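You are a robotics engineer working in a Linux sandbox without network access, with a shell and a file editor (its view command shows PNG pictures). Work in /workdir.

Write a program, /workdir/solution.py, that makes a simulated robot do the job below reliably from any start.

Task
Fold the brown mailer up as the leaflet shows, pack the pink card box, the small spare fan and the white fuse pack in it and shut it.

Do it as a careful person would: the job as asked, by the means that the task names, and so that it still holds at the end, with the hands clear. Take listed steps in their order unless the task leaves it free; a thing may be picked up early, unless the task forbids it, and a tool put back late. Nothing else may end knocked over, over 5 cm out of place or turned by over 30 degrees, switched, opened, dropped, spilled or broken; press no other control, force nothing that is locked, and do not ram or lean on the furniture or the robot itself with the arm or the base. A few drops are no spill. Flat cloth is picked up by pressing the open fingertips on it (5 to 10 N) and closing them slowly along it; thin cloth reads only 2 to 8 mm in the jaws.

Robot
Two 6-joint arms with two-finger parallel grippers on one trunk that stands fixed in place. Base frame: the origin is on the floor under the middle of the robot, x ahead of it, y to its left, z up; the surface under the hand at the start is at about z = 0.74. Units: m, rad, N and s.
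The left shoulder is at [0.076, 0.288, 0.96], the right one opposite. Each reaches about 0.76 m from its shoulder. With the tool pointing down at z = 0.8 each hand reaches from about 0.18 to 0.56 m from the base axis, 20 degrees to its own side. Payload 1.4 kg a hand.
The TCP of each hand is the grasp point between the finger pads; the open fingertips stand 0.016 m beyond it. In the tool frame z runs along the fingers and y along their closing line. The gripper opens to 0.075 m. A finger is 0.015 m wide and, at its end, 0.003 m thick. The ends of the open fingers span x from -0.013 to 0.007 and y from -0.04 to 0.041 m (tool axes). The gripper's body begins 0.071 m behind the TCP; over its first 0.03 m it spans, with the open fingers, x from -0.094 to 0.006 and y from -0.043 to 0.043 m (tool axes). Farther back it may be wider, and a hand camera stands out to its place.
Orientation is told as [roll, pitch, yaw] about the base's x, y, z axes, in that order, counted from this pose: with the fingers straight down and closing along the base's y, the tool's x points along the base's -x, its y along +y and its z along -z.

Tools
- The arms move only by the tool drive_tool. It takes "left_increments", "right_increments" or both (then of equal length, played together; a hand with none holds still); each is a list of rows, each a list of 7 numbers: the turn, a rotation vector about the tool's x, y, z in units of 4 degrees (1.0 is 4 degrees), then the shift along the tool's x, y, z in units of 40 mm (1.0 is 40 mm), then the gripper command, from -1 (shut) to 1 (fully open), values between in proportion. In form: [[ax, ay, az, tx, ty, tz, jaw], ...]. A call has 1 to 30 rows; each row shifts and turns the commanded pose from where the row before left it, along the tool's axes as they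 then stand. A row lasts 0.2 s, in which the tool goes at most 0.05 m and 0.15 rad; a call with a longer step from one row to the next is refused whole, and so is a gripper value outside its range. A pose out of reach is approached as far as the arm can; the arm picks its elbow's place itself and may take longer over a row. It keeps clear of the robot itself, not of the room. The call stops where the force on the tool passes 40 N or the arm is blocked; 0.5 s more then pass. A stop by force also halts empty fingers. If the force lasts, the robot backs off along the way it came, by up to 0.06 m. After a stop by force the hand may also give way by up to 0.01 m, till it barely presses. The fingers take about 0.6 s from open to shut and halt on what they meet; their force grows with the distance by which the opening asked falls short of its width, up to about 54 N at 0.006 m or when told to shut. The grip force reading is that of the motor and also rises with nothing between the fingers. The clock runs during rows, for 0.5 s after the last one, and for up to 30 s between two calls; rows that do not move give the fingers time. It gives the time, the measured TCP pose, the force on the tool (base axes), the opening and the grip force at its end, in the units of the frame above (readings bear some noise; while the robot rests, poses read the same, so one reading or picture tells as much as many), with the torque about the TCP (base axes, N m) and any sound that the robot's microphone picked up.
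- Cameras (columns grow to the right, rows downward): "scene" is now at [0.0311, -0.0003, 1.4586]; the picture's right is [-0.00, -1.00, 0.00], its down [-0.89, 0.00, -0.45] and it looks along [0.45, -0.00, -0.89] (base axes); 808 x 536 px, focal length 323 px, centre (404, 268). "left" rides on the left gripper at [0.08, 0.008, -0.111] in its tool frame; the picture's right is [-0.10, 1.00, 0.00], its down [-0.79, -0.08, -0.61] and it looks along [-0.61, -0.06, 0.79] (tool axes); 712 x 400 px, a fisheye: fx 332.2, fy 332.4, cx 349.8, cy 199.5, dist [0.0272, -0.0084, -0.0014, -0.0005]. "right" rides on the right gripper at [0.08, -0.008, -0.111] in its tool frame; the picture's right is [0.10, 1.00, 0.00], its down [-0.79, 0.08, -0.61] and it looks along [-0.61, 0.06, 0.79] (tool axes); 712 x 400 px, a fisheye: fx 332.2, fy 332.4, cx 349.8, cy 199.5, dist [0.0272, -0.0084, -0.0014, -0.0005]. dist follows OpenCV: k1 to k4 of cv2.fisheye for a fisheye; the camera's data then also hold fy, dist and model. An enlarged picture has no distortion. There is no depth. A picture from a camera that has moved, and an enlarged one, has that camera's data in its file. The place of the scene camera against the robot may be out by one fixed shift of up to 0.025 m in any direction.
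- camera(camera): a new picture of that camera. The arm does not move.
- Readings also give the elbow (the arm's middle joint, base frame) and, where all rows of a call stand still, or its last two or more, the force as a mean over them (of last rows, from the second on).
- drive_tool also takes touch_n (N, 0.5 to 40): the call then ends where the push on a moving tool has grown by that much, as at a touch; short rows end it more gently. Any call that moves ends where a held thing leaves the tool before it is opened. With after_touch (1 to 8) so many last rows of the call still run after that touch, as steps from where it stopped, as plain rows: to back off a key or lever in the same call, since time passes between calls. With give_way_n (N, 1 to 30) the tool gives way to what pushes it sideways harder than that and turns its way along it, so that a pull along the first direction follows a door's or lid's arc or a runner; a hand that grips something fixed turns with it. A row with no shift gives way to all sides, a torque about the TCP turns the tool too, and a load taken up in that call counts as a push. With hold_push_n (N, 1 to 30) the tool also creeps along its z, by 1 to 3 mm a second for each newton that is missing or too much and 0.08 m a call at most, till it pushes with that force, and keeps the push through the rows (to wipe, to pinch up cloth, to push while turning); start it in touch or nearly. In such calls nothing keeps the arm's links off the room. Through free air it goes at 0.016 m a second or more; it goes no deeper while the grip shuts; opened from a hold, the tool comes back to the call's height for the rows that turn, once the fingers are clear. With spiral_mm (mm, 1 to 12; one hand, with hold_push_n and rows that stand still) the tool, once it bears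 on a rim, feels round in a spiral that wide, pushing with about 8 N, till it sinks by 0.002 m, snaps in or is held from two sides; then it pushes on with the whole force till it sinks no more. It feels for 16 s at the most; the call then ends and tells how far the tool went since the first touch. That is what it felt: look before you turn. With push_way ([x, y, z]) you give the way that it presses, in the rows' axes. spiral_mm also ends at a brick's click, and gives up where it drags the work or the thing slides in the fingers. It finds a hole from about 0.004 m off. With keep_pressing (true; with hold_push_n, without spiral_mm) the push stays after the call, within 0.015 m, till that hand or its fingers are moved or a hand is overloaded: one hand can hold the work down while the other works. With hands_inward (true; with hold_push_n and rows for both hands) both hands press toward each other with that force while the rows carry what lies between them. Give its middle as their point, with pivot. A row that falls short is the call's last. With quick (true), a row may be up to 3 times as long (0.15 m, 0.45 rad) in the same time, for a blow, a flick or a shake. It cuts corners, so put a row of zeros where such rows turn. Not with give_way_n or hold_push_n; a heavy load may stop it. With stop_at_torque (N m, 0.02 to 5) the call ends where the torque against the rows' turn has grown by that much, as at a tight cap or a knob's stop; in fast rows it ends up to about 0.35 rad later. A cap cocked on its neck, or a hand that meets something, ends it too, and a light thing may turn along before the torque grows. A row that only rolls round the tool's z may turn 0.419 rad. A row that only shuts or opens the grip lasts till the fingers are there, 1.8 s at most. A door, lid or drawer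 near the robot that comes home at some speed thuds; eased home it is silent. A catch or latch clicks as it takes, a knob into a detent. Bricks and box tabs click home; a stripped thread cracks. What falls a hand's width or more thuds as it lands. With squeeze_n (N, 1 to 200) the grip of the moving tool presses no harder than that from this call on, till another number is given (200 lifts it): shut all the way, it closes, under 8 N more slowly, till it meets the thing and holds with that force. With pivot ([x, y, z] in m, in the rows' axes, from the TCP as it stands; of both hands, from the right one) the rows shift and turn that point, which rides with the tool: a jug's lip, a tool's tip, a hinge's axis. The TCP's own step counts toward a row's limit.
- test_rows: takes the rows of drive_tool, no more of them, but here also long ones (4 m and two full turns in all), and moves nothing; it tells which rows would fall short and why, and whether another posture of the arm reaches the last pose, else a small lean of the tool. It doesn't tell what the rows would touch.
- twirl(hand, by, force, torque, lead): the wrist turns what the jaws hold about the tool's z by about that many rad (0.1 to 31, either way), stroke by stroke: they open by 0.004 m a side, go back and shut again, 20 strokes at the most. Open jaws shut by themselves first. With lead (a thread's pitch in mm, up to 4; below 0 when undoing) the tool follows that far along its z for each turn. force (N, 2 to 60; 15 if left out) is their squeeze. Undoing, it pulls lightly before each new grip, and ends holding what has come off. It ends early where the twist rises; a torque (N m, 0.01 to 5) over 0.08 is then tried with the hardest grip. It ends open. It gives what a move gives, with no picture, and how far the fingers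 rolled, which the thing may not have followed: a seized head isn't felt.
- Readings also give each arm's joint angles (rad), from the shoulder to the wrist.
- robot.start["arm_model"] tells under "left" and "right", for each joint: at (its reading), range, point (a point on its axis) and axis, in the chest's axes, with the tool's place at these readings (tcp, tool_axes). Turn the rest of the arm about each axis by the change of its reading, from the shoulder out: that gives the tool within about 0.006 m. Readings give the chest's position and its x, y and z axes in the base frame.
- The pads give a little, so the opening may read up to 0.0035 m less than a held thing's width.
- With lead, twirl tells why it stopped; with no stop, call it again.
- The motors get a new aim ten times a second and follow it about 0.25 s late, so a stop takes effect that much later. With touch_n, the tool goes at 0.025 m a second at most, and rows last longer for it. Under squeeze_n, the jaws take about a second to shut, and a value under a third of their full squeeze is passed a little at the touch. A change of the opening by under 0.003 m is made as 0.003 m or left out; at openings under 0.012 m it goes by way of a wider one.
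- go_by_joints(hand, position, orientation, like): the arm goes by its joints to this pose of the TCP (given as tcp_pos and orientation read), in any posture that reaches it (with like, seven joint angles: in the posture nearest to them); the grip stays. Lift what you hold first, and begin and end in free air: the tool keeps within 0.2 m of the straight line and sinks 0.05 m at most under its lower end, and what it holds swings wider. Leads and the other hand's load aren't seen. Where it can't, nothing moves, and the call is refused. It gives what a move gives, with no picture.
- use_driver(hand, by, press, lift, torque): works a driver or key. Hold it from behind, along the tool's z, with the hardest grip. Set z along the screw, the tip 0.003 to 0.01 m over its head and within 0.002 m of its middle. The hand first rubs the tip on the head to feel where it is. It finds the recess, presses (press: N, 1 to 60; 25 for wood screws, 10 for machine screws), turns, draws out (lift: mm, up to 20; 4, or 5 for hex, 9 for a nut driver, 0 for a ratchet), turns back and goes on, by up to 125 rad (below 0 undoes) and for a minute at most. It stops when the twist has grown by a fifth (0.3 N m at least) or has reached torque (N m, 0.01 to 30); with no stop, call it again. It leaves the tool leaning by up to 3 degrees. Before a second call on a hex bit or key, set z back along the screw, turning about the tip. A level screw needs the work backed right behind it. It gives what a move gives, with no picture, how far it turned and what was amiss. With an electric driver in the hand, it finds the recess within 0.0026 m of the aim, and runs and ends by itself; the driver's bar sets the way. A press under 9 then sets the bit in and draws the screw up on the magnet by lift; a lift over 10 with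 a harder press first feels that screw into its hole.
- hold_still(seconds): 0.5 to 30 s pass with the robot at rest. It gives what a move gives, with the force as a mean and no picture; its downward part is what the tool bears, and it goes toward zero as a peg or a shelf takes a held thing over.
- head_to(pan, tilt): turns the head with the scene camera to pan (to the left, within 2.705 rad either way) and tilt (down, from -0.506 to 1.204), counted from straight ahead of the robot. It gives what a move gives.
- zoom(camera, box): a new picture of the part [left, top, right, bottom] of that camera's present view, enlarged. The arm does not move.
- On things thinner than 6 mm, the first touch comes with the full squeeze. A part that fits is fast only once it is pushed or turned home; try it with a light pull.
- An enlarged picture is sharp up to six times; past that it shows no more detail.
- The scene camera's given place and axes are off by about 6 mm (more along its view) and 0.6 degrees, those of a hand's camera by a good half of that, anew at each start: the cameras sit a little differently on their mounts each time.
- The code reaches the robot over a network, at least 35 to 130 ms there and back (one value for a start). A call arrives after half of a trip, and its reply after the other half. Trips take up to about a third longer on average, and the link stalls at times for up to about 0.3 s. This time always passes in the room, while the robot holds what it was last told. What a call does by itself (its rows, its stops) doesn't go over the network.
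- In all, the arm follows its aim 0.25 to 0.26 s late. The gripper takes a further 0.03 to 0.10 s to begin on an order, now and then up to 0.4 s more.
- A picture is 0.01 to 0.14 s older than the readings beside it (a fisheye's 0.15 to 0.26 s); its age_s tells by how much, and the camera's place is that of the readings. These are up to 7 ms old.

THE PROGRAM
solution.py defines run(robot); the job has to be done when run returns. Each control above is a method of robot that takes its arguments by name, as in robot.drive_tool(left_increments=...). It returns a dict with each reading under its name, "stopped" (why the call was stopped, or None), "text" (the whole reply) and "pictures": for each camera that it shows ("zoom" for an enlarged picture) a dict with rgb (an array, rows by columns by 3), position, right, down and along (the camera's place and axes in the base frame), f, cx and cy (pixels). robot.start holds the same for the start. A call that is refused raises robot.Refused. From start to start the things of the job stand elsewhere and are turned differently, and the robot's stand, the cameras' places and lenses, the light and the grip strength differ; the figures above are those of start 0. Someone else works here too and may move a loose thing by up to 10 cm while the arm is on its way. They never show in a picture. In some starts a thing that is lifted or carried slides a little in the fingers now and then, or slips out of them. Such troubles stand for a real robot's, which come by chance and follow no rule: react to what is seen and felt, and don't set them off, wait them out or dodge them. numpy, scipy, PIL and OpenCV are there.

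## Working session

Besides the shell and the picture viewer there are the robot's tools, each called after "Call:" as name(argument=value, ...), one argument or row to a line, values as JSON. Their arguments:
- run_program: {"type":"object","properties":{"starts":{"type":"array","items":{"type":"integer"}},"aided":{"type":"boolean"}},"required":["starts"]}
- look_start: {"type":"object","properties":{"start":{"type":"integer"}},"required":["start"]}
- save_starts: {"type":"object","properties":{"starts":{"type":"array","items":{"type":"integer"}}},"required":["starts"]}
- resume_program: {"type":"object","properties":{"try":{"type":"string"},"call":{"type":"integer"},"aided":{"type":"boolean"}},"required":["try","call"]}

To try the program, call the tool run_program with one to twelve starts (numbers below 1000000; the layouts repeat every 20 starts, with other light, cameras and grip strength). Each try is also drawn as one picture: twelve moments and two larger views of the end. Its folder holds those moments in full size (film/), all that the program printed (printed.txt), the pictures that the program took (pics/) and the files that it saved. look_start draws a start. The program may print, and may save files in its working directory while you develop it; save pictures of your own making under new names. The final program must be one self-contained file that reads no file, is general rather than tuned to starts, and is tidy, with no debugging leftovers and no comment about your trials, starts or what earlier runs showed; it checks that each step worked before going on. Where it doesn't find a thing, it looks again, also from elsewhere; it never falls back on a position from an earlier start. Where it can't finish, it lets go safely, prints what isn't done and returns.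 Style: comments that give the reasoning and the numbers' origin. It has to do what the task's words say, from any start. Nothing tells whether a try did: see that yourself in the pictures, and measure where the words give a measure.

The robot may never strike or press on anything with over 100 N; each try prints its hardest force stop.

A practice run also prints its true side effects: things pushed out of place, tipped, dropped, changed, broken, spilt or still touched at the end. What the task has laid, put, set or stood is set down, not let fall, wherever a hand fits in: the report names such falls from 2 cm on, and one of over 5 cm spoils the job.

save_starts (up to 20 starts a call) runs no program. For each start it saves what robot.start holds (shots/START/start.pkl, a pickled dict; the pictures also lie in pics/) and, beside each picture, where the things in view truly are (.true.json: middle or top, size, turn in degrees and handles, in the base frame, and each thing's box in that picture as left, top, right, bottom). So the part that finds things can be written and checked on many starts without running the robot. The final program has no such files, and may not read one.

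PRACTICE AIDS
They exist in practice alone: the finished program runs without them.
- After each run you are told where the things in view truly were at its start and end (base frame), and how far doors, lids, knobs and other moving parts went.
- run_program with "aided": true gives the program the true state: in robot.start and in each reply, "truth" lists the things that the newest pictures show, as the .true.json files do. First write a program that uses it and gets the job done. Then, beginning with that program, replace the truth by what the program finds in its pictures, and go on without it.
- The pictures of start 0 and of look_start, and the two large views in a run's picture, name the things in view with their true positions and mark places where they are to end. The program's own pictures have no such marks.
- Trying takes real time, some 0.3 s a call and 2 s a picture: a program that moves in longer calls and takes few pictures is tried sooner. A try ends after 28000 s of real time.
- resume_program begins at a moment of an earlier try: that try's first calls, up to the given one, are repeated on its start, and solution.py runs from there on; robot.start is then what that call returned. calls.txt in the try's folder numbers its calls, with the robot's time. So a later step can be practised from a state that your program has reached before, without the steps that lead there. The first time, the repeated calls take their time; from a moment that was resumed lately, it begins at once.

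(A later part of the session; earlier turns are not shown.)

```bash
cd /workdir && cat src/p5_cell.py src/p6_slide.py
```

```text
# ------------------------------------------------------------------------- looking and calibrating

class Cell(Body):
    """The robot together with what it has seen."""

    def __init__(self, robot):
        super().__init__(robot)
        self.scene, self.scene_error, self.doubts = None, np.zeros(6), []

    @property
    def box(self):
        return on_table(self.mailer['x'], self.mailer['y'], self.mailer['yaw'])

    def angle(self, name):
        return self.mailer.get(name, 0)

    def expect(self, box=None, otherwise=(), **angles):
        """Notes how a move should leave the mailer. The next look also tries the state before, and 'otherwise'."""
        self.doubts.append(self.mailer)
        self.mailer = {**self.mailer, **angles, **({} if box is None else dict(zip(('x', 'y', 'yaw'), flat_pose(box))))}
        self.doubts += [{**self.mailer, **other} for other in otherwise]

    def distance_to(self, pose):
        """How far the mailer's walls, some 130 mm from its middle, are from where they would be at that pose."""
        x, y, yaw = flat_pose(self.box) - pose
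        return np.linalg.norm((x, y, 130*rad(wrap(yaw))))

    def overview(self):
        picture = self.robot.camera(camera='scene')['pictures']['scene']
        self.scene = View(picture, told_camera(picture).nudged(self.scene_error))
        return self.scene

    def close_up(self, point, radius):
        """An enlarged part of the scene camera's picture. The head stays still, so one correction holds for all."""
        size, middle = self.scene.size, self.scene.project(point)
        half = size/size[1]*self.scene.focal[0]*radius/self.scene.camera.local(point)[2]
        middle = np.clip(middle, half, size - half)
        box = [int(v) for v in (*(middle - half), *(middle + half))]
        picture = self.robot.zoom(camera='scene', box=box)['pictures']['zoom']
        return View(picture, told_camera(picture).nudged(self.scene_error))

    def mailer_view(self, states):
        uv = self.scene.project(edge_points([solid for state in states for solid in mailer_solids(state)]))
        ray = vec(*((uv.min(0) + uv.max(0))/2 - self.scene.centre)/self.scene.focal, 1)
        depth = self.scene.camera.local(self.box.origin)[2]
        half = (np.ptp(uv, axis=0)/2*self.scene.size[1]/self.scene.size).max()*depth/self.scene.focal[0]
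        return self.close_up(self.scene.camera.point(ray*depth), min(half + 25, 450))

    def hand_view(self, hand):
        """A picture of a hand's camera, and the joint angles that go with it."""
        self.wait(0.5)  # this camera's pictures are up to 0.26 s old
        arm, picture = self.arms[hand], self.robot.camera(camera=hand)['pictures'][hand]
        tool = told_camera(picture).times(arm.mount.inverted())
        q = arm.joints((tool.origin, tool.R))
        return View(picture, arm.camera(q)), q

    def views(self):
        """The table as the scene camera sees it and then, for as long as more is asked for, as the hands' do."""
        self.park()
        yield self.overview()
        for hand, s in SIDE.items():
            for y, bearing in ((330, 180), (130, 180 - 30*s)):
                self.travel(hand, WORLD, dict(p=(self.table.edge + 40, s*y, 930), R=leaning(bearing, 5)))
                yield self.hand_view(hand)[0]
            self.park(hand)

    def survey(self):
        """Finds the table, the leaflet and the flat blank. At first the arms may hide the table's ends."""
        self.note(self.robot.head_to(pan=0, tilt=1.05))
        self.mailer, self.doubts, self.table = None, [], Table(self.overview())
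        self.park()
        self.table = Table(self.overview())
        for view in self.views():
            state, share = search_mailer(view, dict(x=self.table.edge + 180, y=0, yaw=0), 180, 400)
            if share > 0.6:
                self.mailer = state
                self.park()
                return self.look(x=15, y=15)
        raise Trouble('the flat mailer was not found')

    def look(self, **spread):
        """Finds the mailer again, and measures the creases that are in doubt or are named with their spread."""
        states = [self.mailer, *self.doubts[::-1]]
        changed = {name: 10 for name in PANELS if np.ptp([state.get(name, 0) for state in states])}
        spread = {'x': 8, 'y': 8, 'yaw': 4, **changed, **spread}

        def best_fit(states):
            view = self.mailer_view(states)
            fits = [fit_mailer(view, state, spread) for state in states]
            # A state that hides from the camera is not taken before the expected one.
            return min(((misfit(view, fit[0], self.table) + 60*bool(i), *fit) for i, fit in enumerate(fits)),
                       key=lambda fit: fit[0])

        wrong, state, sure, found = best_fit(states)
        self.seen(wrong, state, sure, found)  #D
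        if wrong > 1500 or found.sum() < 25:
            # It may have slipped, or somebody may have moved it.
            view = self.overview()
            for _ in range(2):
                states = [search_mailer(view, state, 60, 220)[0] for state in states]
            wrong, state, sure, found = best_fit(states)
            self.seen(wrong, state, sure, found)  #D
        if wrong > 4000 or found.sum() < 25:
            raise Trouble('the mailer does not look as it should')
        self.mailer, self.doubts = state, []

    def confirm(self, **spread):
        """A last look with the hand close by, as somebody may have moved the mailer while it was on its way."""
        before = flat_pose(self.box)
        self.look(**spread)
        if self.distance_to(before) > 20:
            raise Trouble('the mailer is no longer where it was')

    def viewpoints(self, hand, count=14):
        """Poses from which the hand's camera sees the blank, with joint angles as unlike each other as can be."""
        rng, arm, found = np.random.default_rng(1), self.arms[hand], []
        solids, other = self.obstacles(), self.arms[other_hand(hand)].spheres()
        corners = self.box.point([(s*u, v, 0) for s in (-1, 1) for u, v in (
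            (220, -46), (220, 46), (133, -97), (133, 97), (132, 175), (60, 265), (60, -115))])
        corners = corners[corners[:, 0] > self.table.edge + 5]
        for _ in range(8000):
            tip = rng.uniform((280, -250, 810), (580, 250, 930)) + (0, 80*SIDE[hand], 0)
            R = leaning(*rng.uniform((-180, 0, -180), (180, 60, 180)))
            if arm.reach(tip, R) > 0.15:
                q = arm.solve(tip - 16*R[:, 2], R)
                camera = arm.camera(q)
                # The hand fills the lower middle of the picture, and edges seen at a flat angle tell little.
                x, y, z = camera.local(corners).T
                seen = (z > 0) & (abs(x) < 1.4*z) & (y > -0.6*z) & (y < np.where(abs(x) > 0.6*z, 0.6, 0.1)*z)
                seen &= np.linalg.norm(corners - camera.origin, axis=1) < 1.9*(camera.origin[2] - TABLE)
                if seen.sum() >= 5 and clearance(arm_spheres(hand, q, 75), solids, other) > 45:
                    found.append((seen.sum(), q, dict(p=tip, R=R, gap=75)))
        if len(found) < count:
            raise Trouble(f'the {hand} hand cannot see the blank')
        found.sort(key=lambda view: -view[0])
        found = [view for view in found if view[0] >= min(8, found[:5*count][-1][0])]
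        Q, chosen = np.array([q for _, q, _ in found])*(1.5, 2, 1.5, 1, 1, 0.7), [0]
        while len(chosen) < count:
            chosen.append(np.linalg.norm(Q[:, None] - Q[chosen], axis=2).min(1).argmax())
        tour = [min(chosen, key=lambda i: Q[i, 5])]
        while len(tour) < count:
            tour.append(min(set(chosen) - set(tour), key=lambda i: np.linalg.norm(Q[i] - Q[tour[-1]])))
        return [found[i][2] for i in tour]

    def calibrate(self):
        """Each hand looks at the flat blank from many poses, and its outline tells where the camera truly was.

        One fit then gives the errors of both arms and the blank's true place, and that in turn the scene
        camera's error.
        """
        self.survey()
        views, first = [], self.box
        for hand in SIDE:
            for goal in self.viewpoints(hand):
                self.travel(hand, WORLD, goal)
                views.append((hand, *self.hand_view(hand)))
            self.park(hand)
            self.look()
            if self.distance_to(flat_pose(first)) > 2:
                raise Trouble('the blank was moved during the calibration')
        for _, view, _ in views:
            state = search_mailer(view, self.mailer, 12, 70)[0]
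            view.camera = first.times(on_table(state['x'], state['y'], state['yaw']).inverted()).times(view.camera)
        # The usual sizes of each arm's errors (see Arm.set_errors; rad and mm) and of the blank's (mm and degrees).
        usual = np.r_[np.tile([0.025]*6 + [7, 3, 3, 0.004, 0.01, 0.004] + [3.5]*3 + [0.006]*3, 2), 20, 20, 0.5]
        x = np.zeros(39)

        def apply(x):
            for arm, errors in zip(self.arms.values(), (x*usual)[:36].reshape(2, 3, 6)):
                arm.set_errors(*errors)
            return on_table(*flat_pose(first) + (x*usual)[36:])

        def residuals(x):
            to_seen = self.box.times(apply(x).inverted())
            return np.concatenate([x] + [weight @ camera.nudge_to(to_seen.times(self.arms[hand].camera(q)))
                                         for hand, q, camera, weight in sights])

        # The second pass starts each picture from the first one's result, which frees any that had settled wrongly.
        for spread in ((15, 0.06), (10, 0.03)):
            sights = []
            for hand, view, q in views:
                camera, information, found = fit_camera(view, self.mailer, spread)
                # Play and friction scatter the hand by another 0.7 mm and 3 mrad from pose to pose.
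                covariance = np.linalg.inv(information) + np.diag(np.repeat((0.7, 0.003), 3)**2)
                if found.sum() > 110:
                    sights.append((hand, q, camera, np.linalg.cholesky(np.linalg.inv(covariance)).T))
            if min(sum(sight[0] == hand for sight in sights) for hand in SIDE) < 7:
                raise Trouble('too few pictures show the blank')
            fit = least_squares(residuals, x, loss='soft_l1', f_scale=2, ftol=1e-4)
            x = fit.x
            self.mailer = dict(zip(('x', 'y', 'yaw'), flat_pose(apply(x))))
            for hand, view, q in views:
                view.camera = self.arms[hand].camera(q)
            self.calibrated(sights, fit, usual)  #D
        for arm in self.arms.values():
            arm.restart(arm.sent)
        view = self.mailer_view([self.mailer])
        told = view.camera.nudged(-self.scene_error)
        view.camera = self.box.times(first.inverted()).times(view.camera)
        self.scene_error = told.nudge_to(fit_camera(view, self.mailer, (15, 0.01))[0])
        self.table = Table(self.overview())


# -------------------------------------------------------------------------- sliding the flat blank
# Flat card cannot be pinched off the table, and a finger pressed on it slips before it does. So a
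# closed fingertip of each hand stands on the table against its outline and pushes it.

CENTROID = vec(0, 60, 0)  # the flat blank's centre of area
GYRATION = 130  # the mean distance of its area from there, which weighs turning against sliding


def pushing_places():
    """Points of the outline with the ways in which a finger there can push: two in a nook, one on an edge."""
    half = [((133.2, 53.3), (-1, 0), (0, -1)), ((133.2, -53.3), (-1, 0), (0, 1)),
            ((101, 119), (-0.52, -0.86), (-0.67, 0.74)), ((73, 209.3), (-0.31, -0.95), (-1, 0)),
            ((220.3, 28), (-1, 0)), ((220.3, -28), (-1, 0)), ((195, 47.4), (0, -1)), ((195, -47.4), (0, 1)),
            ((60, -115), (0, 1)), ((35, 270.5), (0, -1)), ((131.7, 175), (-1, 0))]
    return [(np.array(point)*(s, 1), np.array(ways)*(s, 1)) for s in (1, -1) for point, *ways in half]


def centroid(pose):
    return on_table(*pose).point(CENTROID)[:2]


def blank_pose(centre, yaw):
    return vec(*(centre - (rz(yaw) @ CENTROID)[:2]), yaw)


def can_push(places, poses):
    """Whether pushes at these places, without friction, can make up what the table sets against this move."""
    pushes = np.array([(*way, np.cross(vec(*point, 0) - CENTROID, (*way, 0))[2]/GYRATION)
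                       for point, ways in places for way in ways]).T
    for a, b in zip(poses, poses[1:]):
        need = vec(*(centroid(b) - centroid(a)) @ rz(a[2])[:2, :2], rad(b[2] - a[2])*GYRATION)
        need /= np.linalg.norm(need)
        forces, left_over = nnls(pushes, need)
        if left_over > 0.08 or forces.sum() > 4:
            return False
    return True


def tip_edges():
    """Points along the edges of the closed fingers' last 13 mm, in tool axes."""
    end = np.array([(6.5, 3, 16), (6.5, -3, 16), (-6, -3, 16), (-6, 3, 16)])
    above = np.array([(6.5, 5.5, 3), (6.5, -5.5, 3), (-19, -5.5, 3), (-19, 5.5, 3)])
    return np.vstack([*np.linspace(end, np.roll(end, 1, 0), 80), *np.linspace(end, above, 80)])


TIP_EDGES = tip_edges()


def overhang(R, ways):
    """How far the fingers lean out over the card's top edge in the worst of these ways, for each mm of height."""
    points = TIP_EDGES @ R.T
    heights, ahead = points[:, 2] - points[:, 2].min(), points @ ways.T
    return (ahead[heights < CARD].max(0) - ahead[heights < CARD/2].max(0)).max()/(CARD/2)


def headings(tips):
    steps = np.diff(tips, axis=0)
    return steps/(np.linalg.norm(steps, axis=1)[:, None] + 1)


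class Slider(Cell):
    PRESSURE = 2.6  # N on the table; with much less, the joints' friction may keep a tip off it
    DRAG = 0.6  # the share of that which is allowed for friction; with too much, a tip hops onto the card

    def __init__(self, robot):
        super().__init__(robot)
        self.random, self.failed = np.random.default_rng(0), set()

    def finger_path(self, hand, place, poses, solids):
        """How a fingertip can stay at this place of the blank through these poses, or None.

        Gives its points, its orientation and the arm's spheres along the way.
        """
        arm, (point, ways) = self.arms[hand], place
        # The closed tips are about 12 by 6 mm. They come down 8 mm clear of the card.
        away = vec(*np.linalg.lstsq(ways, -np.ones(len(ways)), rcond=None)[0], 0)
        tips = np.array([on_table(*pose).point(vec(*point, 0) + away*clear)
                         for pose, clear in zip([poses[0], *poses], [14] + [6]*len(poses))])
        # Where the blank overhangs, the tip goes down past it. It must not cross the table's edge.
        in_air = tips[:, 0].max() < self.table.edge - 16
        if not in_air and tips[:, 0].min() < self.table.edge + 10 \
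                or np.linalg.norm(tips - shoulder(hand), axis=1).max() > 690:
            return None
        pushes = np.array([rz(pose[2]) @ (*way, 0) for pose in (poses[0], poses[-1]) for way in ways])
        inward, ends, choices = rz(bearing_of(shoulder(hand) - tips.mean(0))), tips[[0, -1]], []
        for lean, aside, roll in itertools.product((-10, 0, 7, 14, 22, 30), (0, 8, -8), range(-105, 106, 21)):
            R = inward @ ry(lean) @ rx(aside) @ leaning(0, 0, roll)
            # A face that hangs far over the card rides up on it.
            over = overhang(R, pushes)
            if over < (0.35 if in_air else 0.65) and all(arm.reach(tip, R) > 0.08 for tip in ends):
                # The table's friction, about as large as the pressure, must not pull the tip down into it:
                # then a small error in height would make the finger either jam or lose touch.
                give = 3 if in_air else min(UP @ arm.compliance(tip, R) @ (UP - way)
                                            for tip, way in zip(tips[1:], headings(tips)[1:]))
                if give > 1.6:
                    choices.append((min(give, 3) - 5*max(over, 0.25*(not in_air)), R))
        for _, R in sorted(choices, key=lambda choice: -choice[0])[:4]:
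            steps = [(tip - 16*R[:, 2], R, 0) for tip in tips]
            spheres = [arm.spheres(step) for step in steps]
            if all(arm.reach(tip, R) > 0.04 for tip in (*tips, *ends + 36*UP)) \
                    and min(clearance(s, solids) for s in spheres) > 12 and min(map(arm.cabinet_room, steps)) > 20:
                return tips + (6.3*abs(R[2, 0]) + 3*abs(R[2, 1]) - 5*in_air)*UP, R, spheres
        return None

    def next_stroke(self, goal):
        """Of many moves of the blank, the one that leaves least to do and that the two fingers can make."""
        now = flat_pose(self.box)
        turned, shifted = wrap(goal[2] - now[2]), centroid(goal) - centroid(now)
        moves = [(shifted*share + side, np.clip(turned, -most, most))
                 for share in (1, 0.6, 0.3, 0) for most in (60, 45, 30, 18, 0)
                 for side in (np.zeros(2), *self.random.normal(0, min(45, 0.6*abs(turned) + 5), (3, 2)))]
        outline = edge_points(mailer_solids(dict(x=0, y=0, yaw=0)))[::3] - TABLE*UP
        solids = [item.solid() for item in self.items if item.pose is not None] + self.table.solids()[2:]

        def to_do(move):
            # Too far out counts threefold, since from there the fingers cannot reach round the blank to bring it back.
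            x, y = move[0] - shifted
            return np.linalg.norm((max(3*x, -x), y, rad(turned - move[1])*1.5*GYRATION))

        def room(pose):
            return clearance(np.c_[on_table(*pose).point(outline), np.zeros(len(outline))], solids)

        # Nooks guide the blank better than edges do, and the more so the farther apart they lie.
        places = pushing_places()
        pairs = [(i, k) for i, k in itertools.permutations(range(len(places)), 2)
                 if len(places[i][1]) + len(places[k][1]) > 2 and not {('left', i), ('right', k)} & self.failed]
        pairs.sort(key=lambda pair: -100*sum(len(places[i][1]) for i in pair)
                   - np.linalg.norm(places[pair[0]][0] - places[pair[1]][0]))
        for shift, spin in sorted(moves, key=to_do):
            length = np.linalg.norm(shift) + 200*rad(abs(spin))
            poses = [blank_pose(centroid(now) + shift*k, now[2] + spin*k)
                     for k in np.linspace(0, 1, int(length/45) + 3)]
            if length < 3 or min(map(room, poses[1:])) < min(12, room(now) - 1) \
                    or centroid(poses[-1])[0] < self.table.edge + 80:
                continue
            path = functools.cache(lambda hand, i: self.finger_path(hand, places[i], poses, solids))
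            for i, k in pairs:
                crossed = any((rz(pose[2]) @ (*places[i][0] - places[k][0], 0))[1] < -30 for pose in poses)
                if not crossed and can_push((places[i], places[k]), poses) and path('left', i) and path('right', k) \
                        and min(clearance(a, other=b) for a, b in zip(path('left', i)[2], path('right', k)[2])) > 25:
                    say('   stroke', now, '->', poses[-1], places[i][0], places[k][0], [bool(path(*a)[0][0, 0] < self.table.edge) for a in (('left', i), ('right', k))])  #D
                    return {'left': (*path('left', i)[:2], i), 'right': (*path('right', k)[:2], k)}, poses
        self.failed = set()
        raise Trouble('there is no way to slide the blank')

    def stroke(self, paths, poses):
        """Pushes the blank from pose to pose for as long as it follows; gives the hands that lost it."""
        offsets = {hand: np.zeros(3) for hand in paths}
        down = {hand: -self.PRESSURE*UP*(tips[0, 0] > self.table.edge) for hand, tips in paths.items()}
        self.move(WORLD, **{hand: [dict(p=tips[0] + 6*UP, n=3), dict(p=tips[0], F=down[hand], n=3)]
                            for hand, tips in paths.items()})
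        heights, last = {hand: self.arms[hand].tip()[2] for hand in paths}, len(poses) - 1
        # Each stretch makes up for the fingers' lag in the one before, and up to three more for the blank's.
        for stretch in range(last + 4):
            k, ways = min(stretch, last), {}
            rows = int(max(np.linalg.norm(tips[k + 1] - tips[k]) for tips in paths.values())/6) + 2
            for hand, tips in paths.items():
                lag = tips[k + (stretch > last)] - self.arms[hand].tip()
                if stretch > last:
                    lag[:2] = (tips[-1] - self.box.point(on_table(*poses[-1]).local(tips[-1])))[:2]
                say(f'      {hand[0]} lag', lag, 'along', round(lag @ headings(tips)[max(k - 1, 0)], 1), 'off', offsets[hand])  #D
                offsets[hand] = (offsets[hand] + 0.7*vec(*lag[:2], 1.7*min(lag[2] - 0.5, 0))).clip(-22, 22)
                ways[hand] = [dict(F=down[hand] + (0.3 - self.DRAG*down[hand][2])*headings(tips)[k], n=2),
                              dict(p=tips[k + 1] + offsets[hand], n=rows)]
            self.move(WORLD, **ways)
            if k:
                self.expect(on_table(*poses[k]))
                self.look()
                if self.distance_to(poses[k]) > 25 or self.distance_to(poses[-1]) < 4:
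                    break
        say('      end lags', *[tips[k + 1] - self.arms[hand].tip() for hand, tips in paths.items()], 'off by', round(self.distance_to(poses[k])), stretch + 1, len(poses))  #D
        riding = [hand for hand in paths if self.arms[hand].tip()[2] > heights[hand] + 1.8]
        # The lead is taken back before the fingers rise, or they would spring forward.
        self.move(WORLD, **{hand: [dict(p=self.arms[hand].tip(), F=down[hand], n=3), dict(by=4*UP, F=NO_FORCE, n=2),
                                   dict(by=28*UP, n=3)] for hand in paths})
        return riding or list(paths) if self.distance_to(poses[k]) > 25 else []

    def slide_blank(self, goal, is_there):
        for _ in range(12):
            self.park()
            self.look()
            self.rep('slid')  #D
            if is_there():
                return
            fingers, poses = self.next_stroke(goal)
            # A place where a finger has failed is not tried again till the blank lies otherwise.
            failed, self.failed = self.failed, self.failed | {(hand, place) for hand, (*_, place) in fingers.items()}
            for hand, (tips, R, _) in fingers.items():
                self.travel(hand, WORLD, dict(p=tips[0] + 30*UP, R=R, gap=0))
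            self.look()
            if self.distance_to(poses[0]) < 4:
                lost = self.stroke({hand: tips for hand, (tips, *_) in fingers.items()}, poses)
                failed = failed if self.distance_to(poses[0]) < 50 else set()
                failed |= {(hand, fingers[hand][2]) for hand in lost}
            self.failed = failed
        raise Trouble('the blank could not be slid to the edge of the table')
```

```bash
cd /workdir && sed -n 1,290p src/p7_fold.py
```

```text
# ----------------------------------------------------------------------------------------- folding
# Unless s says otherwise, the left hand holds the mailer and the right one works on it. The tools'
# orientations were chosen so that the hands, with their cameras, clear the card and each other.

class Hold:
    """A hand's pinch on the wall whose foot is at 'foot', in the mailer's frame mirrored by s."""
    HEIGHT = 31

    def __init__(self, wall, hand, s, foot, R, tipped):
        self.wall, self.hand, self.s, self.foot, self.R = wall, hand, s, vec(*foot, 0), R
        self.tipped = tipped  # the pose that raises the flat side flap at the far end off the table
        self.outward = 2*(wall == 'front')  # past upright, the front wall would be in the way of an inner wall

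    def pose(self, lift=0, outward=0, sideways=0):
        """outward leans the front wall away from the lid; sideways turns the whole mailer about v."""
        return dict(p=self.foot + rx(outward) @ (self.HEIGHT*UP) + lift*UP, R=ry(sideways) @ rx(outward) @ self.R)


def worker(s):
    return 'right' if s > 0 else 'left'


def end(s):
    return 'R' if s > 0 else 'L'


def front_hold(s=1, u=-55):
    return Hold('front', worker(-s), s, (u, -51.5), leaning(180, 22), (40, 25, -12))


def tray_hold(s=1):
    """Once the side walls stand, the hand has to keep farther from the corner."""
    return front_hold(s, -46)


def side_tool(lean, pitch=22):
    """Jaws across the right wall, with the camera toward the front."""
    return ry(lean) @ rx(pitch) @ axes(-UP, x=(0, -1, 0))


def side_hold():
    return Hold('side', 'right', 1, (85, 0), side_tool(0), (12, 0, 13))


def side_angles(s, outer, top, inner):
    return {'outer' + end(s): outer, 'top' + end(s): top, 'inner' + end(s): inner}


def on_inner_wall(outer, rolled, r=37):
    """A fingertip on the right inner wall, r from its crease. Of the two creases that roll, the top's gives first."""
    top = min(0.85*rolled, 85)
    return panel('innerR', **side_angles(1, outer, top, rolled - top)).point((158.1 + r, 0, -2.9))


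def raising(outer, force=1):
    """The upper finger under the straight side flap."""
    return dict(p=on_inner_wall(outer, 0), R=side_tool(60), f=1, F=force*vec(-sind(outer), 0, cosd(outer)), step=8)


def backed_off(way, distance):
    return dict(way, p=way['p'] - distance*way['R'][:, 2])


def behind(frame, point, R):
    """Closed fingertips, 12.6 by 6 mm, against the outer face of a panel at that point of it."""
    out = -frame.R[:, 2]
    return dict(p=frame.point((*point, 0)) + out*(6.3*abs(out @ R[:, 0]) + 3*abs(out @ R[:, 1]) + CARD/2), R=R)


def across(frame, point, slant):
    """Jaws on both faces of a panel, coming from its right side and slanted toward its far end."""
    return dict(p=frame.point((*point, 0)),
                R=frame.R @ axes((-cosd(slant), -sind(slant), 0), x=(sind(slant), -cosd(slant), 0)))


def lid_tool(y):
    """Jaws that close along y, a direction across the lid's creases, with the hand 32 to the right."""
    return axes(cosd(32)*np.cross((1, 0, 0), y) - (sind(32), 0, 0), y=y)


def leaning_at(share, first, last):
    return leaning(*np.add(first, np.clip(share, 0, 1)*np.subtract(last, first)))


class Folder(Slider):
    def pinch(self, hand, frame, grip, gap, widths, what, options=None):
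        """Closes the jaws on card. One layer reads about 2 mm, and empty jaws 0."""
        self.move(frame, options, **{hand: [dict(grip, gap=gap, step=10), dict(gap=-5, n=6)]})
        self.rep('pinched ' + what, hand)  #D
        if not widths[0] < self.arms[hand].opening < widths[1]:
            raise Trouble(f'the jaws did not close on the {what}')

    def release(self, hand, gap=45):
        """Lets go, draws the fingers back and parks the arm."""
        arm = self.arms[hand]
        if self.hold and self.hold.hand == hand:
            self.hold = None
        self.move(WORLD, dict(squeeze_n=200), **{hand: [dict(F=NO_FORCE), dict(gap=gap, n=5)]})
        for by in (-70*arm.goal[1][:, 2], 40*UP - 40*arm.goal[1][:, 2], 70*UP, -35*arm.goal[1][:, 2]):
            if min(arm.spare(*step[:2]) for step in arm.plan([dict(by=by)], WORLD)) > 0.02:
                self.move(WORLD, **{hand: [dict(by=by, step=14)]})
                break
        self.park(hand)

    def take(self, hold):
        """Pinches a wall. A hand that holds the front wall keeps the mailer still till the other has the side."""
        if self.hold and (self.hold.wall, self.hold.hand) == (hold.wall, hold.hand):
            return
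        if self.hold and (hold.wall == 'front' or self.hold.hand == hold.hand):
            self.release(self.hold.hand)
        self.look()
        gap, widths = (45, (0.8, 5)) if hold.wall == 'front' else (36, (4, 14))
        self.travel(hold.hand, self.box.mirrored(hold.s), dict(backed_off(hold.pose(), 70), gap=gap))
        self.confirm()
        self.pinch(hold.hand, self.box.mirrored(hold.s), hold.pose(), gap, widths, 'wall', dict(squeeze_n=200))
        before, self.hold = self.hold, hold
        if before:
            self.release(before.hand)

    def held_box(self):
        """Where the holding hand feels the mailer to be."""
        hold, arm = self.hold, self.arms[self.hold.hand]
        tip, normal = arm.tip(), arm.actual()[1][:, 1]
        up = UP - normal*normal[2]
        yaw = bearing_of(normal) - bearing_of(hold.s*hold.R[:, 1]*(hold.s, 1, 1))
        foot = tip - up*(tip[2] - TABLE - CARD/2)/up[2]
        return on_table(*(foot - rz(yaw) @ (hold.foot*(hold.s, 1, 1)))[:2], yaw)

    def move_holder(self, *ways):
        self.move(self.held_box().mirrored(self.hold.s), **{self.hold.hand: ways})
        if self.arms[self.hold.hand].opening < 0.8:
            raise Trouble('the wall has slipped out of the jaws')

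    def press_down(self, outward=3):
        """12 N on the wall keep the mailer from sliding or tipping under the other hand's work."""
        self.move_holder(dict(self.hold.pose(0, outward), step=6), dict(F=-12*UP))

    def carry(self, goal, lift=6, outward=0):
        """Takes the held mailer to a pose, just clear of the table, and sees whether it is there."""
        hold, to = self.hold, on_table(*goal).mirrored(self.hold.s)
        for _ in range(3):
            self.move_holder(dict(hold.pose(lift, outward), F=NO_FORCE, step=7),
                             dict(hold.pose(lift, outward), frame=to, step=12), dict(hold.pose(), frame=to, step=5))
            self.expect(self.held_box())
            self.rep('carried', hold.hand); say('   held', flat_pose(self.box))  #D
            self.look(back=4, lid=6)
            # The wall may have slid along in the jaws.
            along = int(hold.wall == 'side')
            hold.foot[along] = self.box.mirrored(hold.s).local(self.arms[hold.hand].tip())[along]
            if self.distance_to(goal) < 15:
                return
        raise Trouble('the mailer does not follow the hand')

    def sweep(self, hand, frame, at, stops, force, most, extra=lambda a: NO_FORCE):
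        """Follows the arc at(angle) from stop to stop. How hard to push along it is learnt from the lag."""
        def way(a):
            d = at(a + 0.5)['p'] - at(a - 0.5)['p']
            return d/np.linalg.norm(d)

        for a0, a1 in zip(stops, stops[1:]):
            self.move(frame, **{hand: [dict(at(a), F=force*way(a) + extra(a), step=8)
                                       for a in np.linspace(a0, a1, max(2, int(abs(a1 - a0)/4)) + 1)[1:]]})
            self.rep(f'sweep {a1:.0f} f{force:.1f}', hand, frame=frame, f=at(a1).get('f', 0))  #D
            force = np.clip(force + 0.8*self.arms[hand].shortfall(frame.R @ way(a1)), 0, most)

    def fold_front(self):
        """With the front wall over the table's edge, one finger gets under it and lays it over."""
        arm = self.arms['right']

        def finger(v, z, pitch):
            return dict(p=vec(50, v, z), R=axes((-0.4, sind(pitch), -cosd(pitch)), x=(1, 0, 0)), f=1, gap=75, step=5)

        def has_room(x):
            return all(arm.cabinet_room(arm.plan([dict(way, n=1)], on_table(x + 112, 0, -87))[-1]) > 6 for way in dive)

        def is_there():
            x, y, _ = self.box.point((50, -115, 0))
            return least < x < most and abs(y + 50) < 45 and abs(flat_pose(self.box)[2] + 87) < 6

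        # The wall has to overhang by 10 to 50 mm; before a near table the cabinet leaves the hand less room than that.
        dive, most = [finger(-122, -5, 10), finger(-115, -13, 13.5), finger(-111, -13, 15)], self.table.edge - 10
        least = next(filter(has_room, np.arange(most - 40, most - 8)), most - 8)
        say('   window', least, most)  #D
        self.slide_blank(vec((least + most)/2 + 112, 0, -87), is_there)
        self.travel('left', self.box, dict(p=(-55, 55, 50), R=axes((0.95, 0, -1), y=(0, 1, 0)), gap=75))
        self.travel('right', self.box, finger(-118, 40, 10))
        self.confirm()
        self.expect(front=85, otherwise=[dict(front=45)])
        box = self.box

        def at(a):
            # The wall's edge first rides on the finger's flat side, and from 73 on the tip pushes its face.
            v, z = (-46 - 62.5*cosd(a), -14 + 62.5*sind(a)) if a < 73 else (-51.5 - 48*cosd(a), 48*sind(a))
            return dict(p=vec(50, v, z), step=4, f=1)

        self.move(box, left=[dict(p=(-55, 55, 10)), dict(p=(-55, 55, 2), step=3), dict(F=-20*UP)])
        self.move(box, right=[dict(finger(-122, 15, 10), step=8), *dive[:-1], dict(dive[-1], F=(0, 4, 0)),
                              *[dict(at(a), F=(0, 3, 3*cosd(a))) for a in range(5, 76, 5)]])
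        self.rep('front 75', 'right', f=1)  #D
        # At about 136 its ears come down on the side flaps.
        self.sweep('right', box, at, (75, 85, 96, 108, 120, 132, 143), 3.5, 7)
        self.rep('front top', 'right', f=1)  #D
        self.wait(10)
        self.move(box, right=[*[dict(at(a), F=NO_FORCE) for a in range(136, 60, -8)], dict(p=(50, -100, 100))])
        self.move(box, left=[dict(F=NO_FORCE), dict(by=(-30, 0, 100))])
        self.park()
        self.look()
        self.rep('front')  #D
        if self.angle('front') < 70:
            raise Trouble('the front wall does not stay up')
        self.take(front_hold())

    def crease_back(self):
        """Breaks the back crease: the right hand holds the back wall flat while the left one lifts the base.

        A fresh crease is stiffer than a broken one, so a pull on the lid would bend the lid's crease instead.
        """
        self.take(front_hold())
        self.carry(vec(np.clip(self.table.edge + 50, 370, 400), -15, -106), 25, 15)
        self.travel('right', self.box, dict(p=(70, 76, 50), R=leaning(45, 32, 70), gap=0))
        self.move(self.box, right=[dict(p=(50, 76, 12)), dict(p=(50, 76, 4), step=3), dict(F=-9*UP)])
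        self.expect(back=24)
        held = self.held_box()

        def at(a, force=0):
            # The front wall hardly turns: its crease gives way as the base rises.
            return dict(self.hold.pose(0, -a/8), F=force*vec(0, sind(a), cosd(a)), step=8,
                        frame=held.nudged(np.r_[held.R @ (0, 103*(1 - cosd(a)), 103*sind(a)), 0, 0, 0]))

        self.move(held, left=[at(a, 1.5) for a in np.linspace(0, 64, 13)[1:]])
        self.rep('base up', 'left')  #D
        self.wait(6)
        self.move(held, left=[at(a) for a in np.linspace(64, 30, 7)[1:]])
        self.move(self.box, right=[dict(F=NO_FORCE), dict(by=(30, 0, 45)), dict(by=(110, -10, 30))])
        self.park('right')
        self.move(held, left=[at(a) for a in range(25, -1, -5)])
        self.expect(self.held_box())
        self.look(lid=5)
        if self.angle('back') < 14:
            raise Trouble('the back crease did not break')

    def fold_back(self):
        """The right hand pinches the lid and lays the back wall over with it, then stands both upright."""
        self.take(front_hold())
        self.carry(vec(np.clip(self.table.edge + 60, 395, 425), 20, -131), 25, 15)
        self.press_down(22)  # the front wall leans out of the lid's way
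        self.mailer['front'] = 68
        self.look(back=6, lid=6)
        box, first = self.box, self.angle('back')

        def grip(back, lid):
            return across(panel('lid', back=back, lid=lid), (60, 180), 40)

        def at(back):
            return grip(back, np.interp(back, (25, 60, 95, 160), (0, -5, -8, -62)))

        def toward_crease(back):
            return -np.interp(back, (25, 55), (0, 4))*vec(0, cosd(back), sind(back))

        self.travel('right', box, dict(backed_off(grip(first, self.angle('lid')), 70), gap=70))
        self.pinch('right', box, grip(first, self.angle('lid')), 70, (0.8, 5), 'lid')
        # From 136 on the ears press on the side flaps and are bent backward.
        self.expect(front=87, back=85, lid=-15, back_earR=-20, back_earL=-20,
                    otherwise=[dict(back=55, lid=-5, back_earR=0, back_earL=0)])
        stops = [first] + [a for a in (45, 62, 80, 98, 110, 122, 134, 145, 153, 160, 160, 160) if a > first + 8]
        self.sweep('right', box, at, stops, 1, 14, toward_crease)
        self.wait(25)
        self.rep('held', 'right')  #D
        # Folding has bent the lid backward; a moment on the other side of straight takes most of that out.
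        self.move(box, right=[dict(grip(back, lid), F=NO_FORCE, step=8)
                              for back, lid in ((145, -52), (130, -40), (115, -25), (100, -5), (90, 8))])
        self.wait(4)
        self.move(box, right=[dict(grip(90, -12), step=8)])
        self.release('right')
        self.press_down(0)
        self.look()
        if self.angle('back') < 72:
            raise Trouble('the back wall does not stay up')

    def fold_ear(self, s, ear):
        """Closed fingers push an ear round to 156, and it springs back to 90."""
        hand, box, back = worker(s), self.box.mirrored(s), ear == 'back_ear'
        leans = ((6, 60, 60), (-36, 60, 88)) if back else ((-25, 48, 75), (16, 50, 25))

        def at(a, force=0):
            frame = panel(ear + 'R', front=85, back=self.angle('back'), **{ear + 'R': a})
            return dict(behind(frame, (120, 76.5 if back else -76.5), leaning_at(a/160, *leans)),
                        F=force*frame.R[:, 2], step=6)

        # The back ear may stand up to 35 behind the wall's plane, its tip 28 mm; the fingers come in behind that.
```

```bash
cd /workdir && sed -n 290,560p src/p7_fold.py
```

```text
        # The back ear may stand up to 35 behind the wall's plane, its tip 28 mm; the fingers come in behind that.
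        first = dict(at(-30), p=vec(112, 100, 26)) if back else at(-18)
        name = ear + end(s)
        self.travel(hand, box, dict(backed_off(first, 60), gap=0))
        self.expect(**{name: 88})
        self.move(box, **{hand: [dict(first, step=20), *[at(a, 1) for a in np.linspace(-12, 157, 18)]]})
        self.rep(name + ' top', hand, frame=box)  #D
        self.wait(5)
        self.move(box, **{hand: [*[at(a) for a in np.linspace(147, 60, 8)], dict(by=30*UP - 70*at(60)['R'][:, 2])]})
        self.park(hand)
        self.look(back=5, lid=6)
        if self.angle(name) < 55:
            raise Trouble('an ear does not stay folded')

    def raise_flap(self, s):
        """Tips the mailer so that a finger gets under the flat side flap, and breaks the flap's first crease."""
        hand, box, hold = worker(s), self.box.mirrored(s), self.hold
        under = on_inner_wall(20, 0)
        self.travel(hand, box, dict(p=under + (70, 0, 25), R=side_tool(60), gap=0, f=1))
        held = self.held_box().mirrored(hold.s)
        self.move(held, **{hold.hand: [dict(hold.pose(*hold.tipped), F=NO_FORCE, step=8)]})
        self.move(box, **{hand: [dict(p=under + (40, 0, 0), f=1), dict(p=under, step=10)]})
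        self.move(held, **{hold.hand: [dict(hold.pose(0, hold.outward), step=6), dict(F=-12*UP)]})
        self.expect(**side_angles(s, 45, 0, 0))
        self.move(box, **{hand: [*[raising(a) for a in range(25, 86, 5)], *[raising(a, 0) for a in (70, 55, 40, 30)],
                                 dict(by=(70, 0, 0)), dict(by=(20, 0, 80))]})
        self.park(hand)
        self.look(back=5, lid=6)
        self.rep('flap')  #D
        if self.angle('outer' + end(s)) < 30:
            raise Trouble('the side flap does not stay up')

    def nudge_back_wall(self, then):
        """A side locks only while the back wall stands at 85 or more, or else the ear is in the way of its top.

        Till the first side holds it, the wall sags to about 80. A push on the wing sets it up for some 20 s.
        """
        def at(back):
            wing = panel('wingR', back=back, lid=self.angle('lid') + 4)
            return dict(behind(wing, (119, 170), side_tool(60, 0)), gap=0, f=0, step=10)

        first = at(self.angle('back') - 12)
        self.travel('right', self.box, backed_off(first, 45))
        self.move(self.box, right=[first, at(98)])
        self.rep('nudged', 'right')  #D
        self.mailer['back'] = 89
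        self.move(self.box, right=[dict(backed_off(at(96), 60), step=30), *then])

    def roll_side(self, s):
        """One finger holds the outer wall upright while the other rolls the inner wall over the ears and down."""
        hand, box = worker(s), self.box.mirrored(s)
        outer, rolled = self.angle('outer' + end(s)), self.angle('top' + end(s)) + self.angle('inner' + end(s))

        def rolling(a):
            tip = on_inner_wall(90, a, np.interp(a, (110, 160), (37, 54)))
            u, _, z = tip - (92, 0, np.interp(a, (110, 160), (31, 12)))  # from the finger on the outer wall
            return dict(p=tip, R=side_tool(np.clip(np.degrees(np.arctan2(z, -u)), 0, 60)), f=1, F=(-1, 0, -1.5),
                        gap=min(np.hypot(u, z) - 3, 70), step=6)

        if rolled < 45:
            ways = [dict(raising(a), gap=np.interp(a, (45, 90), (0, 70))) for a in np.linspace(outer - 10, 90, 11)]
        else:
            # A flap that has sprung open again is curled, so the lower finger has to stand it up.
            ways = [dict(p=panel('outerR', outerR=a).point((119, 0, -2.9)), R=side_tool(60), f=-1, gap=75,
                         F=2*vec(-sind(a), 0, cosd(a)), step=6) for a in np.linspace(outer - 10, 90, 11)]
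        before = dict(ways[0], p=ways[0]['p'] + (70, 0, 15), F=NO_FORCE, step=30)
        ways = [before, dict(ways[0], F=NO_FORCE, step=20), *ways[1:]]
        if s > 0:
            self.nudge_back_wall([dict(before, p=before['p']*(1, 1, 0) + 130*UP), before])
        else:
            self.travel(hand, box, before)
        self.expect(**side_angles(s, 89, 81, 99), otherwise=[side_angles(s, 52, 41, 64)])
        self.move(box, **{hand: ways[1:]})
        self.rep('side up')  #D
        for first, last in ((10, 90), (100, 160)):
            if last > rolled:
                self.move(box, **{hand: [rolling(a) for a in range(first, last + 1, 10) if a > rolled - 25]})
                self.rep(f'roll {last}')  #D
        self.move(box, **{hand: [dict(p=(91, 0, 12), R=side_tool(0), gap=26, f=-1, F=-2.5*UP, step=4)]})
        self.seat_tab(hand, box)

    def clicked(self):
        return any('click' in sound for sound in self.sounds)

    def seat_tab(self, hand, box):
        """Pinches the double wall low down and lets the fingers drag it downward, so that its tab enters the slot."""
        # It takes up to 28 N to bring the walls together (9.6 mm).
        self.move(box, dict(squeeze_n=36), **{hand: [dict(p=(85, 0, 17), gap=-5, f=0, F=NO_FORCE, n=9)]})
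        self.rep(f'squeeze {NOW["grip"]}', hand, frame=box)  #D
        loosened, shut = 0, self.arms[hand].opening
        # Under a steady push the pads creep along the card. At about 30 N the arm would count as blocked.
        for force, rows in ((12, 5), (16, 3), (20, 3), (21, 15), (22, 15), (23, 25)):
            # The outer finger slides only in a light grip, and a grip eases only when the jaws let go for a moment.
            while not self.clicked() and (not loosened or loosened < 4 and self.arms[hand].grip > 18):
                loosened += 1
                self.move(box, **{hand: [dict(F=NO_FORCE), dict(gap=14, n=3)]})
                self.move(box, dict(squeeze_n=10), **{hand: [dict(gap=-5, n=7)]}) if loosened > 2 else self.move(box, **{hand: [dict(gap=shut - 0.6, n=5)]})
                self.rep(f'light {NOW["grip"]}', hand, frame=box)  #D
            if not self.clicked():
                self.move(box, **{hand: [dict(F=-force*UP, n=rows)]})
                self.rep(f'drag {force} {NOW["grip"]}', hand, frame=box)  #D
        self.move(box, **{hand: [dict(F=NO_FORCE), dict(gap=26, n=4), dict(p=(85, -15, 90))]})
        self.park(hand)
        self.look(back=4, lid=6)

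    def seat_again(self, s):
        """For a double wall that stands although its tab has not clicked."""
        hand, above = worker(s), dict(p=(85, -15, 95), R=side_tool(0), gap=30, f=0)
        if s > 0:
            self.nudge_back_wall([dict(above, p=(140, -15, 125), step=30), above])
        else:
            self.travel(hand, self.box.mirrored(s), above)
        self.move(self.box.mirrored(s), **{hand: [dict(p=(85, 0, 15), step=10)]})
        self.expect(otherwise=[side_angles(s, 52, 41, 64)])
        self.seat_tab(hand, self.box.mirrored(s))

    def fold_side(self, s):
        """Ears first, then the wall. For the left side, the finished right wall serves as the handle."""
        self.take(front_hold() if s > 0 else side_hold())
        self.carry(*((vec(465, 40, -100), 25, 15) if s > 0 else (vec(460, -60, -81), 12)))
        self.press_down(self.hold.outward)
        for ear in ('back_ear', 'front_ear'):
            if self.angle(ear + end(s)) < 55:
                self.fold_ear(s, ear)
        self.mark('ears' + end(s))  #D
        self.sounds.clear()
        if self.angle('outer' + end(s)) < 30:
            self.raise_flap(s)
        self.mark('flap' + end(s))  #D
        if self.angle('outer' + end(s)) < 80:
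            self.roll_side(s)
        if self.angle('outer' + end(s)) > 80 and not self.clicked():
            self.seat_again(s)
        if self.angle('outer' + end(s)) < 80 or not self.clicked():
            raise Trouble('the side wall did not click into its slot')

    def fold_wing(self, s):
        """Closed fingers push a wing round to 156. The lid gives way to them, and they allow for that."""
        self.take(tray_hold(s))
        self.carry(vec(455, 10*s, -90 - 18*s))
        self.press_down(0)
        hand, box, lid, name = worker(s), self.box.mirrored(s), self.angle('lid'), 'wing' + end(s)

        def at(a):
            frame = panel('wingR', back=89, lid=np.interp(a, (0, 15, 70, 130), (lid, -3, -3, -20)), wingR=a)
            return dict(behind(frame, (119, 164.4), leaning_at(a/160, (-6, 74, 88), (-46, 50, -5))), step=6)

        self.travel(hand, box, dict(backed_off(at(-30), 60), gap=0))
        self.expect(**{name: 90}, otherwise=[{name: 50}])
        self.move(box, **{hand: [at(-30), at(0)]})
        self.sweep(hand, box, at, (0, 30, 60, 90, 120, 140, 156), 1.5, 4)
        self.wait(5)
        self.move(box, **{hand: [*[dict(at(a), F=NO_FORCE) for a in np.linspace(146, 60, 8)],
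                                 dict(by=20*UP - 70*at(60)['R'][:, 2])]})
        self.park(hand)
        self.look(lid=8)
        if self.angle(name) < 78:
            raise Trouble('a wing does not stay folded')

    def crease_tuck(self):
        """Pinches the tuck and folds it to 124, from where it springs back to 68; then tilts the lid forward."""
        self.take(tray_hold(-1))
        self.carry(vec(462, 0, -136))
        self.release('right')
        self.look(lid=6, tuck=10)
        box = self.box

        def at(lid, tuck, force=NO_FORCE):
            return dict(across(panel('tuck', back=89, lid=lid, tuck=tuck), (26, 234.1), 60), F=force, step=8)

        # The wrist cannot follow a lid that leans far back; the closing jaws then straighten the tuck.
        lid, tuck = self.angle('lid'), self.angle('tuck')
        first = dict(at(lid, tuck), R=at(max(lid + tuck, -10), 0)['R'])
        self.travel('right', box, dict(backed_off(first, 48), gap=60))
        self.confirm()
        self.pinch('right', box, first, 60, (0.8, 5), 'tuck', dict(squeeze_n=200))
        self.expect(lid=12, tuck=68, otherwise=[dict(lid=-20, tuck=40)])
        # The push downward keeps the box in its place.
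        for a0, a1 in ((8, 33), (40, 90), (96, 124)):
            self.move(box, right=[at(np.interp(a, (50, 124), (-18, -34)), a,
                                     (0, np.interp(a, (0, 20, 124), (0, -0.5, -1.5)), -5))
                                  for a in np.linspace(a0, a1, 6)])
            self.rep(f'tuck {a1}')  #D
        self.wait(5)
        self.move(box, right=[at(lid, tuck, (0, -1, -3.5))
                              for lid, tuck in ((-25, 105), (-10, 85), (0, 70), (15, 60), (25, 55), (36, 50))])
        self.rep('lid preset')  #D
        self.wait(3)
        self.move(box, right=[at(12, 66)])
        self.release('right', 40)
        self.look()
        if self.angle('tuck') < 55:
            raise Trouble('the tuck does not stay bent')

    def lower_lid(self):
        """The jaws straddle the ridge between lid and tuck. One finger brings the lid down to 68 while the other
        bends the tuck in, so that it passes behind the front wall.
        """
        def straddle(lid, tuck, on_lid=0, on_tuck=0):
            angles = dict(back=90.5, lid=lid, tuck=tuck)
            a = panel('lid', **angles).point((15, 180, -CARD/2))
            b = panel('tuck', **angles).point((15, 255, -CARD/2))
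            y = (b - a)/np.linalg.norm(b - a)
            inward = np.cross((1, 0, 0), y)
            return dict(p=b + 1.5*y - 6.3*sind(32)*inward, R=lid_tool(y), f=1, gap=np.linalg.norm(b - a) - 1, step=6,
                        F=-on_lid*vec(0, cosd(lid), sind(lid)) - on_tuck*vec(0, cosd(lid + tuck), sind(lid + tuck)))

        lid, tuck = self.angle('lid'), self.angle('tuck')
        first = dict(straddle(lid, tuck), R=straddle(max(lid, 10), tuck)['R'])
        first['gap'] += 4
        self.travel('right', self.box, dict(first, p=first['p'] + 36*vec(0, cosd(lid + 36), sind(lid + 36))))
        self.confirm()
        self.expect(lid=53, tuck=70)
        box, offset = self.box, np.zeros(3)
        self.move(box, right=[first])
        # Lid, tuck and the forces on them, which just make their creases give. Each stage makes up for the last's lag.
        for stage in ([(min(lid + 8, 28), tuck, 0.6, 0.2), (28, tuck, 1.2, 0.3), (38, tuck + 3, 1.3, 0.3)],
                      [(39, 85, 0.8, 1), (40, 95, 0.9, 1.4)], [(41, 106, 1.1, 1.8), (42, 116, 1.4, 2.1)],
                      [(47, 116, 1.5, 2), (52, 116, 1.5, 2)], [(56, 116, 1.5, 2), (60, 116, 1.5, 2)],
                      [(64, 115, 1.5, 2), (68, 113, 1.5, 1.8)]):
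            # After a try that failed, the lid starts lower and needs no force to stay there.
            ways = [straddle(max(to, lid), bent, on_lid*(to > lid), on_tuck) for to, bent, on_lid, on_tuck in stage]
            self.move(box, right=[dict(way, p=way['p'] + offset) for way in ways])
            offset = np.clip(offset + 0.8*(ways[-1]['p'] - box.local(self.arms['right'].tip(1))), -10, 10)
            self.rep(f'lid {np.array(stage[-1][:2])} {np.round(offset)}')  #D

    def shut_lid(self):
        """Once the tuck is behind the front wall, one finger presses the lid home; the tuck's spring keeps it there."""
        def press(lid, line, gap, force):
            return dict(p=panel('lid', back=90.5, lid=lid).point((15, 182, -CARD/2 - 3)) - 4*UP, f=-1, gap=gap, step=5,
                        R=lid_tool(vec(0, -sind(line), cosd(line))), F=-force*vec(0, cosd(lid), sind(lid)))

        self.look()
        if self.angle('lid') < 66:
            self.lower_lid()
            self.move(self.box, right=[press(71, 116, 42, 2), press(77, 102, 52, 2.5)])
        else:
            self.travel('right', self.box, press(50, 92, 58, 0))
        self.move(self.box, right=[press(83, 92, 58, 2.5), press(88, 85, 58, 3), press(91, 85, 58, 6)])
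        self.rep('pressed', 'right', f=-1)  #D
        # The shut lid's top is 65 mm high, and 13 mm higher when a wing stands on one of the things.
        home = self.box.local(self.arms['right'].tip(-1))[2] < 70
        # Had the tuck come down outside the front wall, the lid would spring back to 53.
        self.expect(lid=90, tuck=90, otherwise=[dict(lid=53, tuck=70)])
        self.wait(10)
        self.move(self.box, right=[dict(F=NO_FORCE), dict(by=(20, 0, 70), step=10)])
        self.park()
        self.look()
        if self.angle('lid') > 66:
            # From above, a lid that is a little ajar looks shut; from the side its edge stands out against the table.
            # The fit starts from an open lid, and on a shut one it ends at about 86.
            self.travel('right', self.box, dict(p=(60, 0, 150), R=leaning(0, 20), gap=75))
            state, sure, found = fit_mailer(self.hand_view('right')[0], {**self.mailer, 'lid': min(self.angle('lid'), 78)},
                                            dict(x=5, y=5, yaw=2, lid=15))
            self.seen(0, state, sure, found)  #D
            self.mailer['lid'] = state['lid']
            self.park()
        if self.angle('lid') < 81 or not home:
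            raise Trouble('the lid does not stay shut')
```

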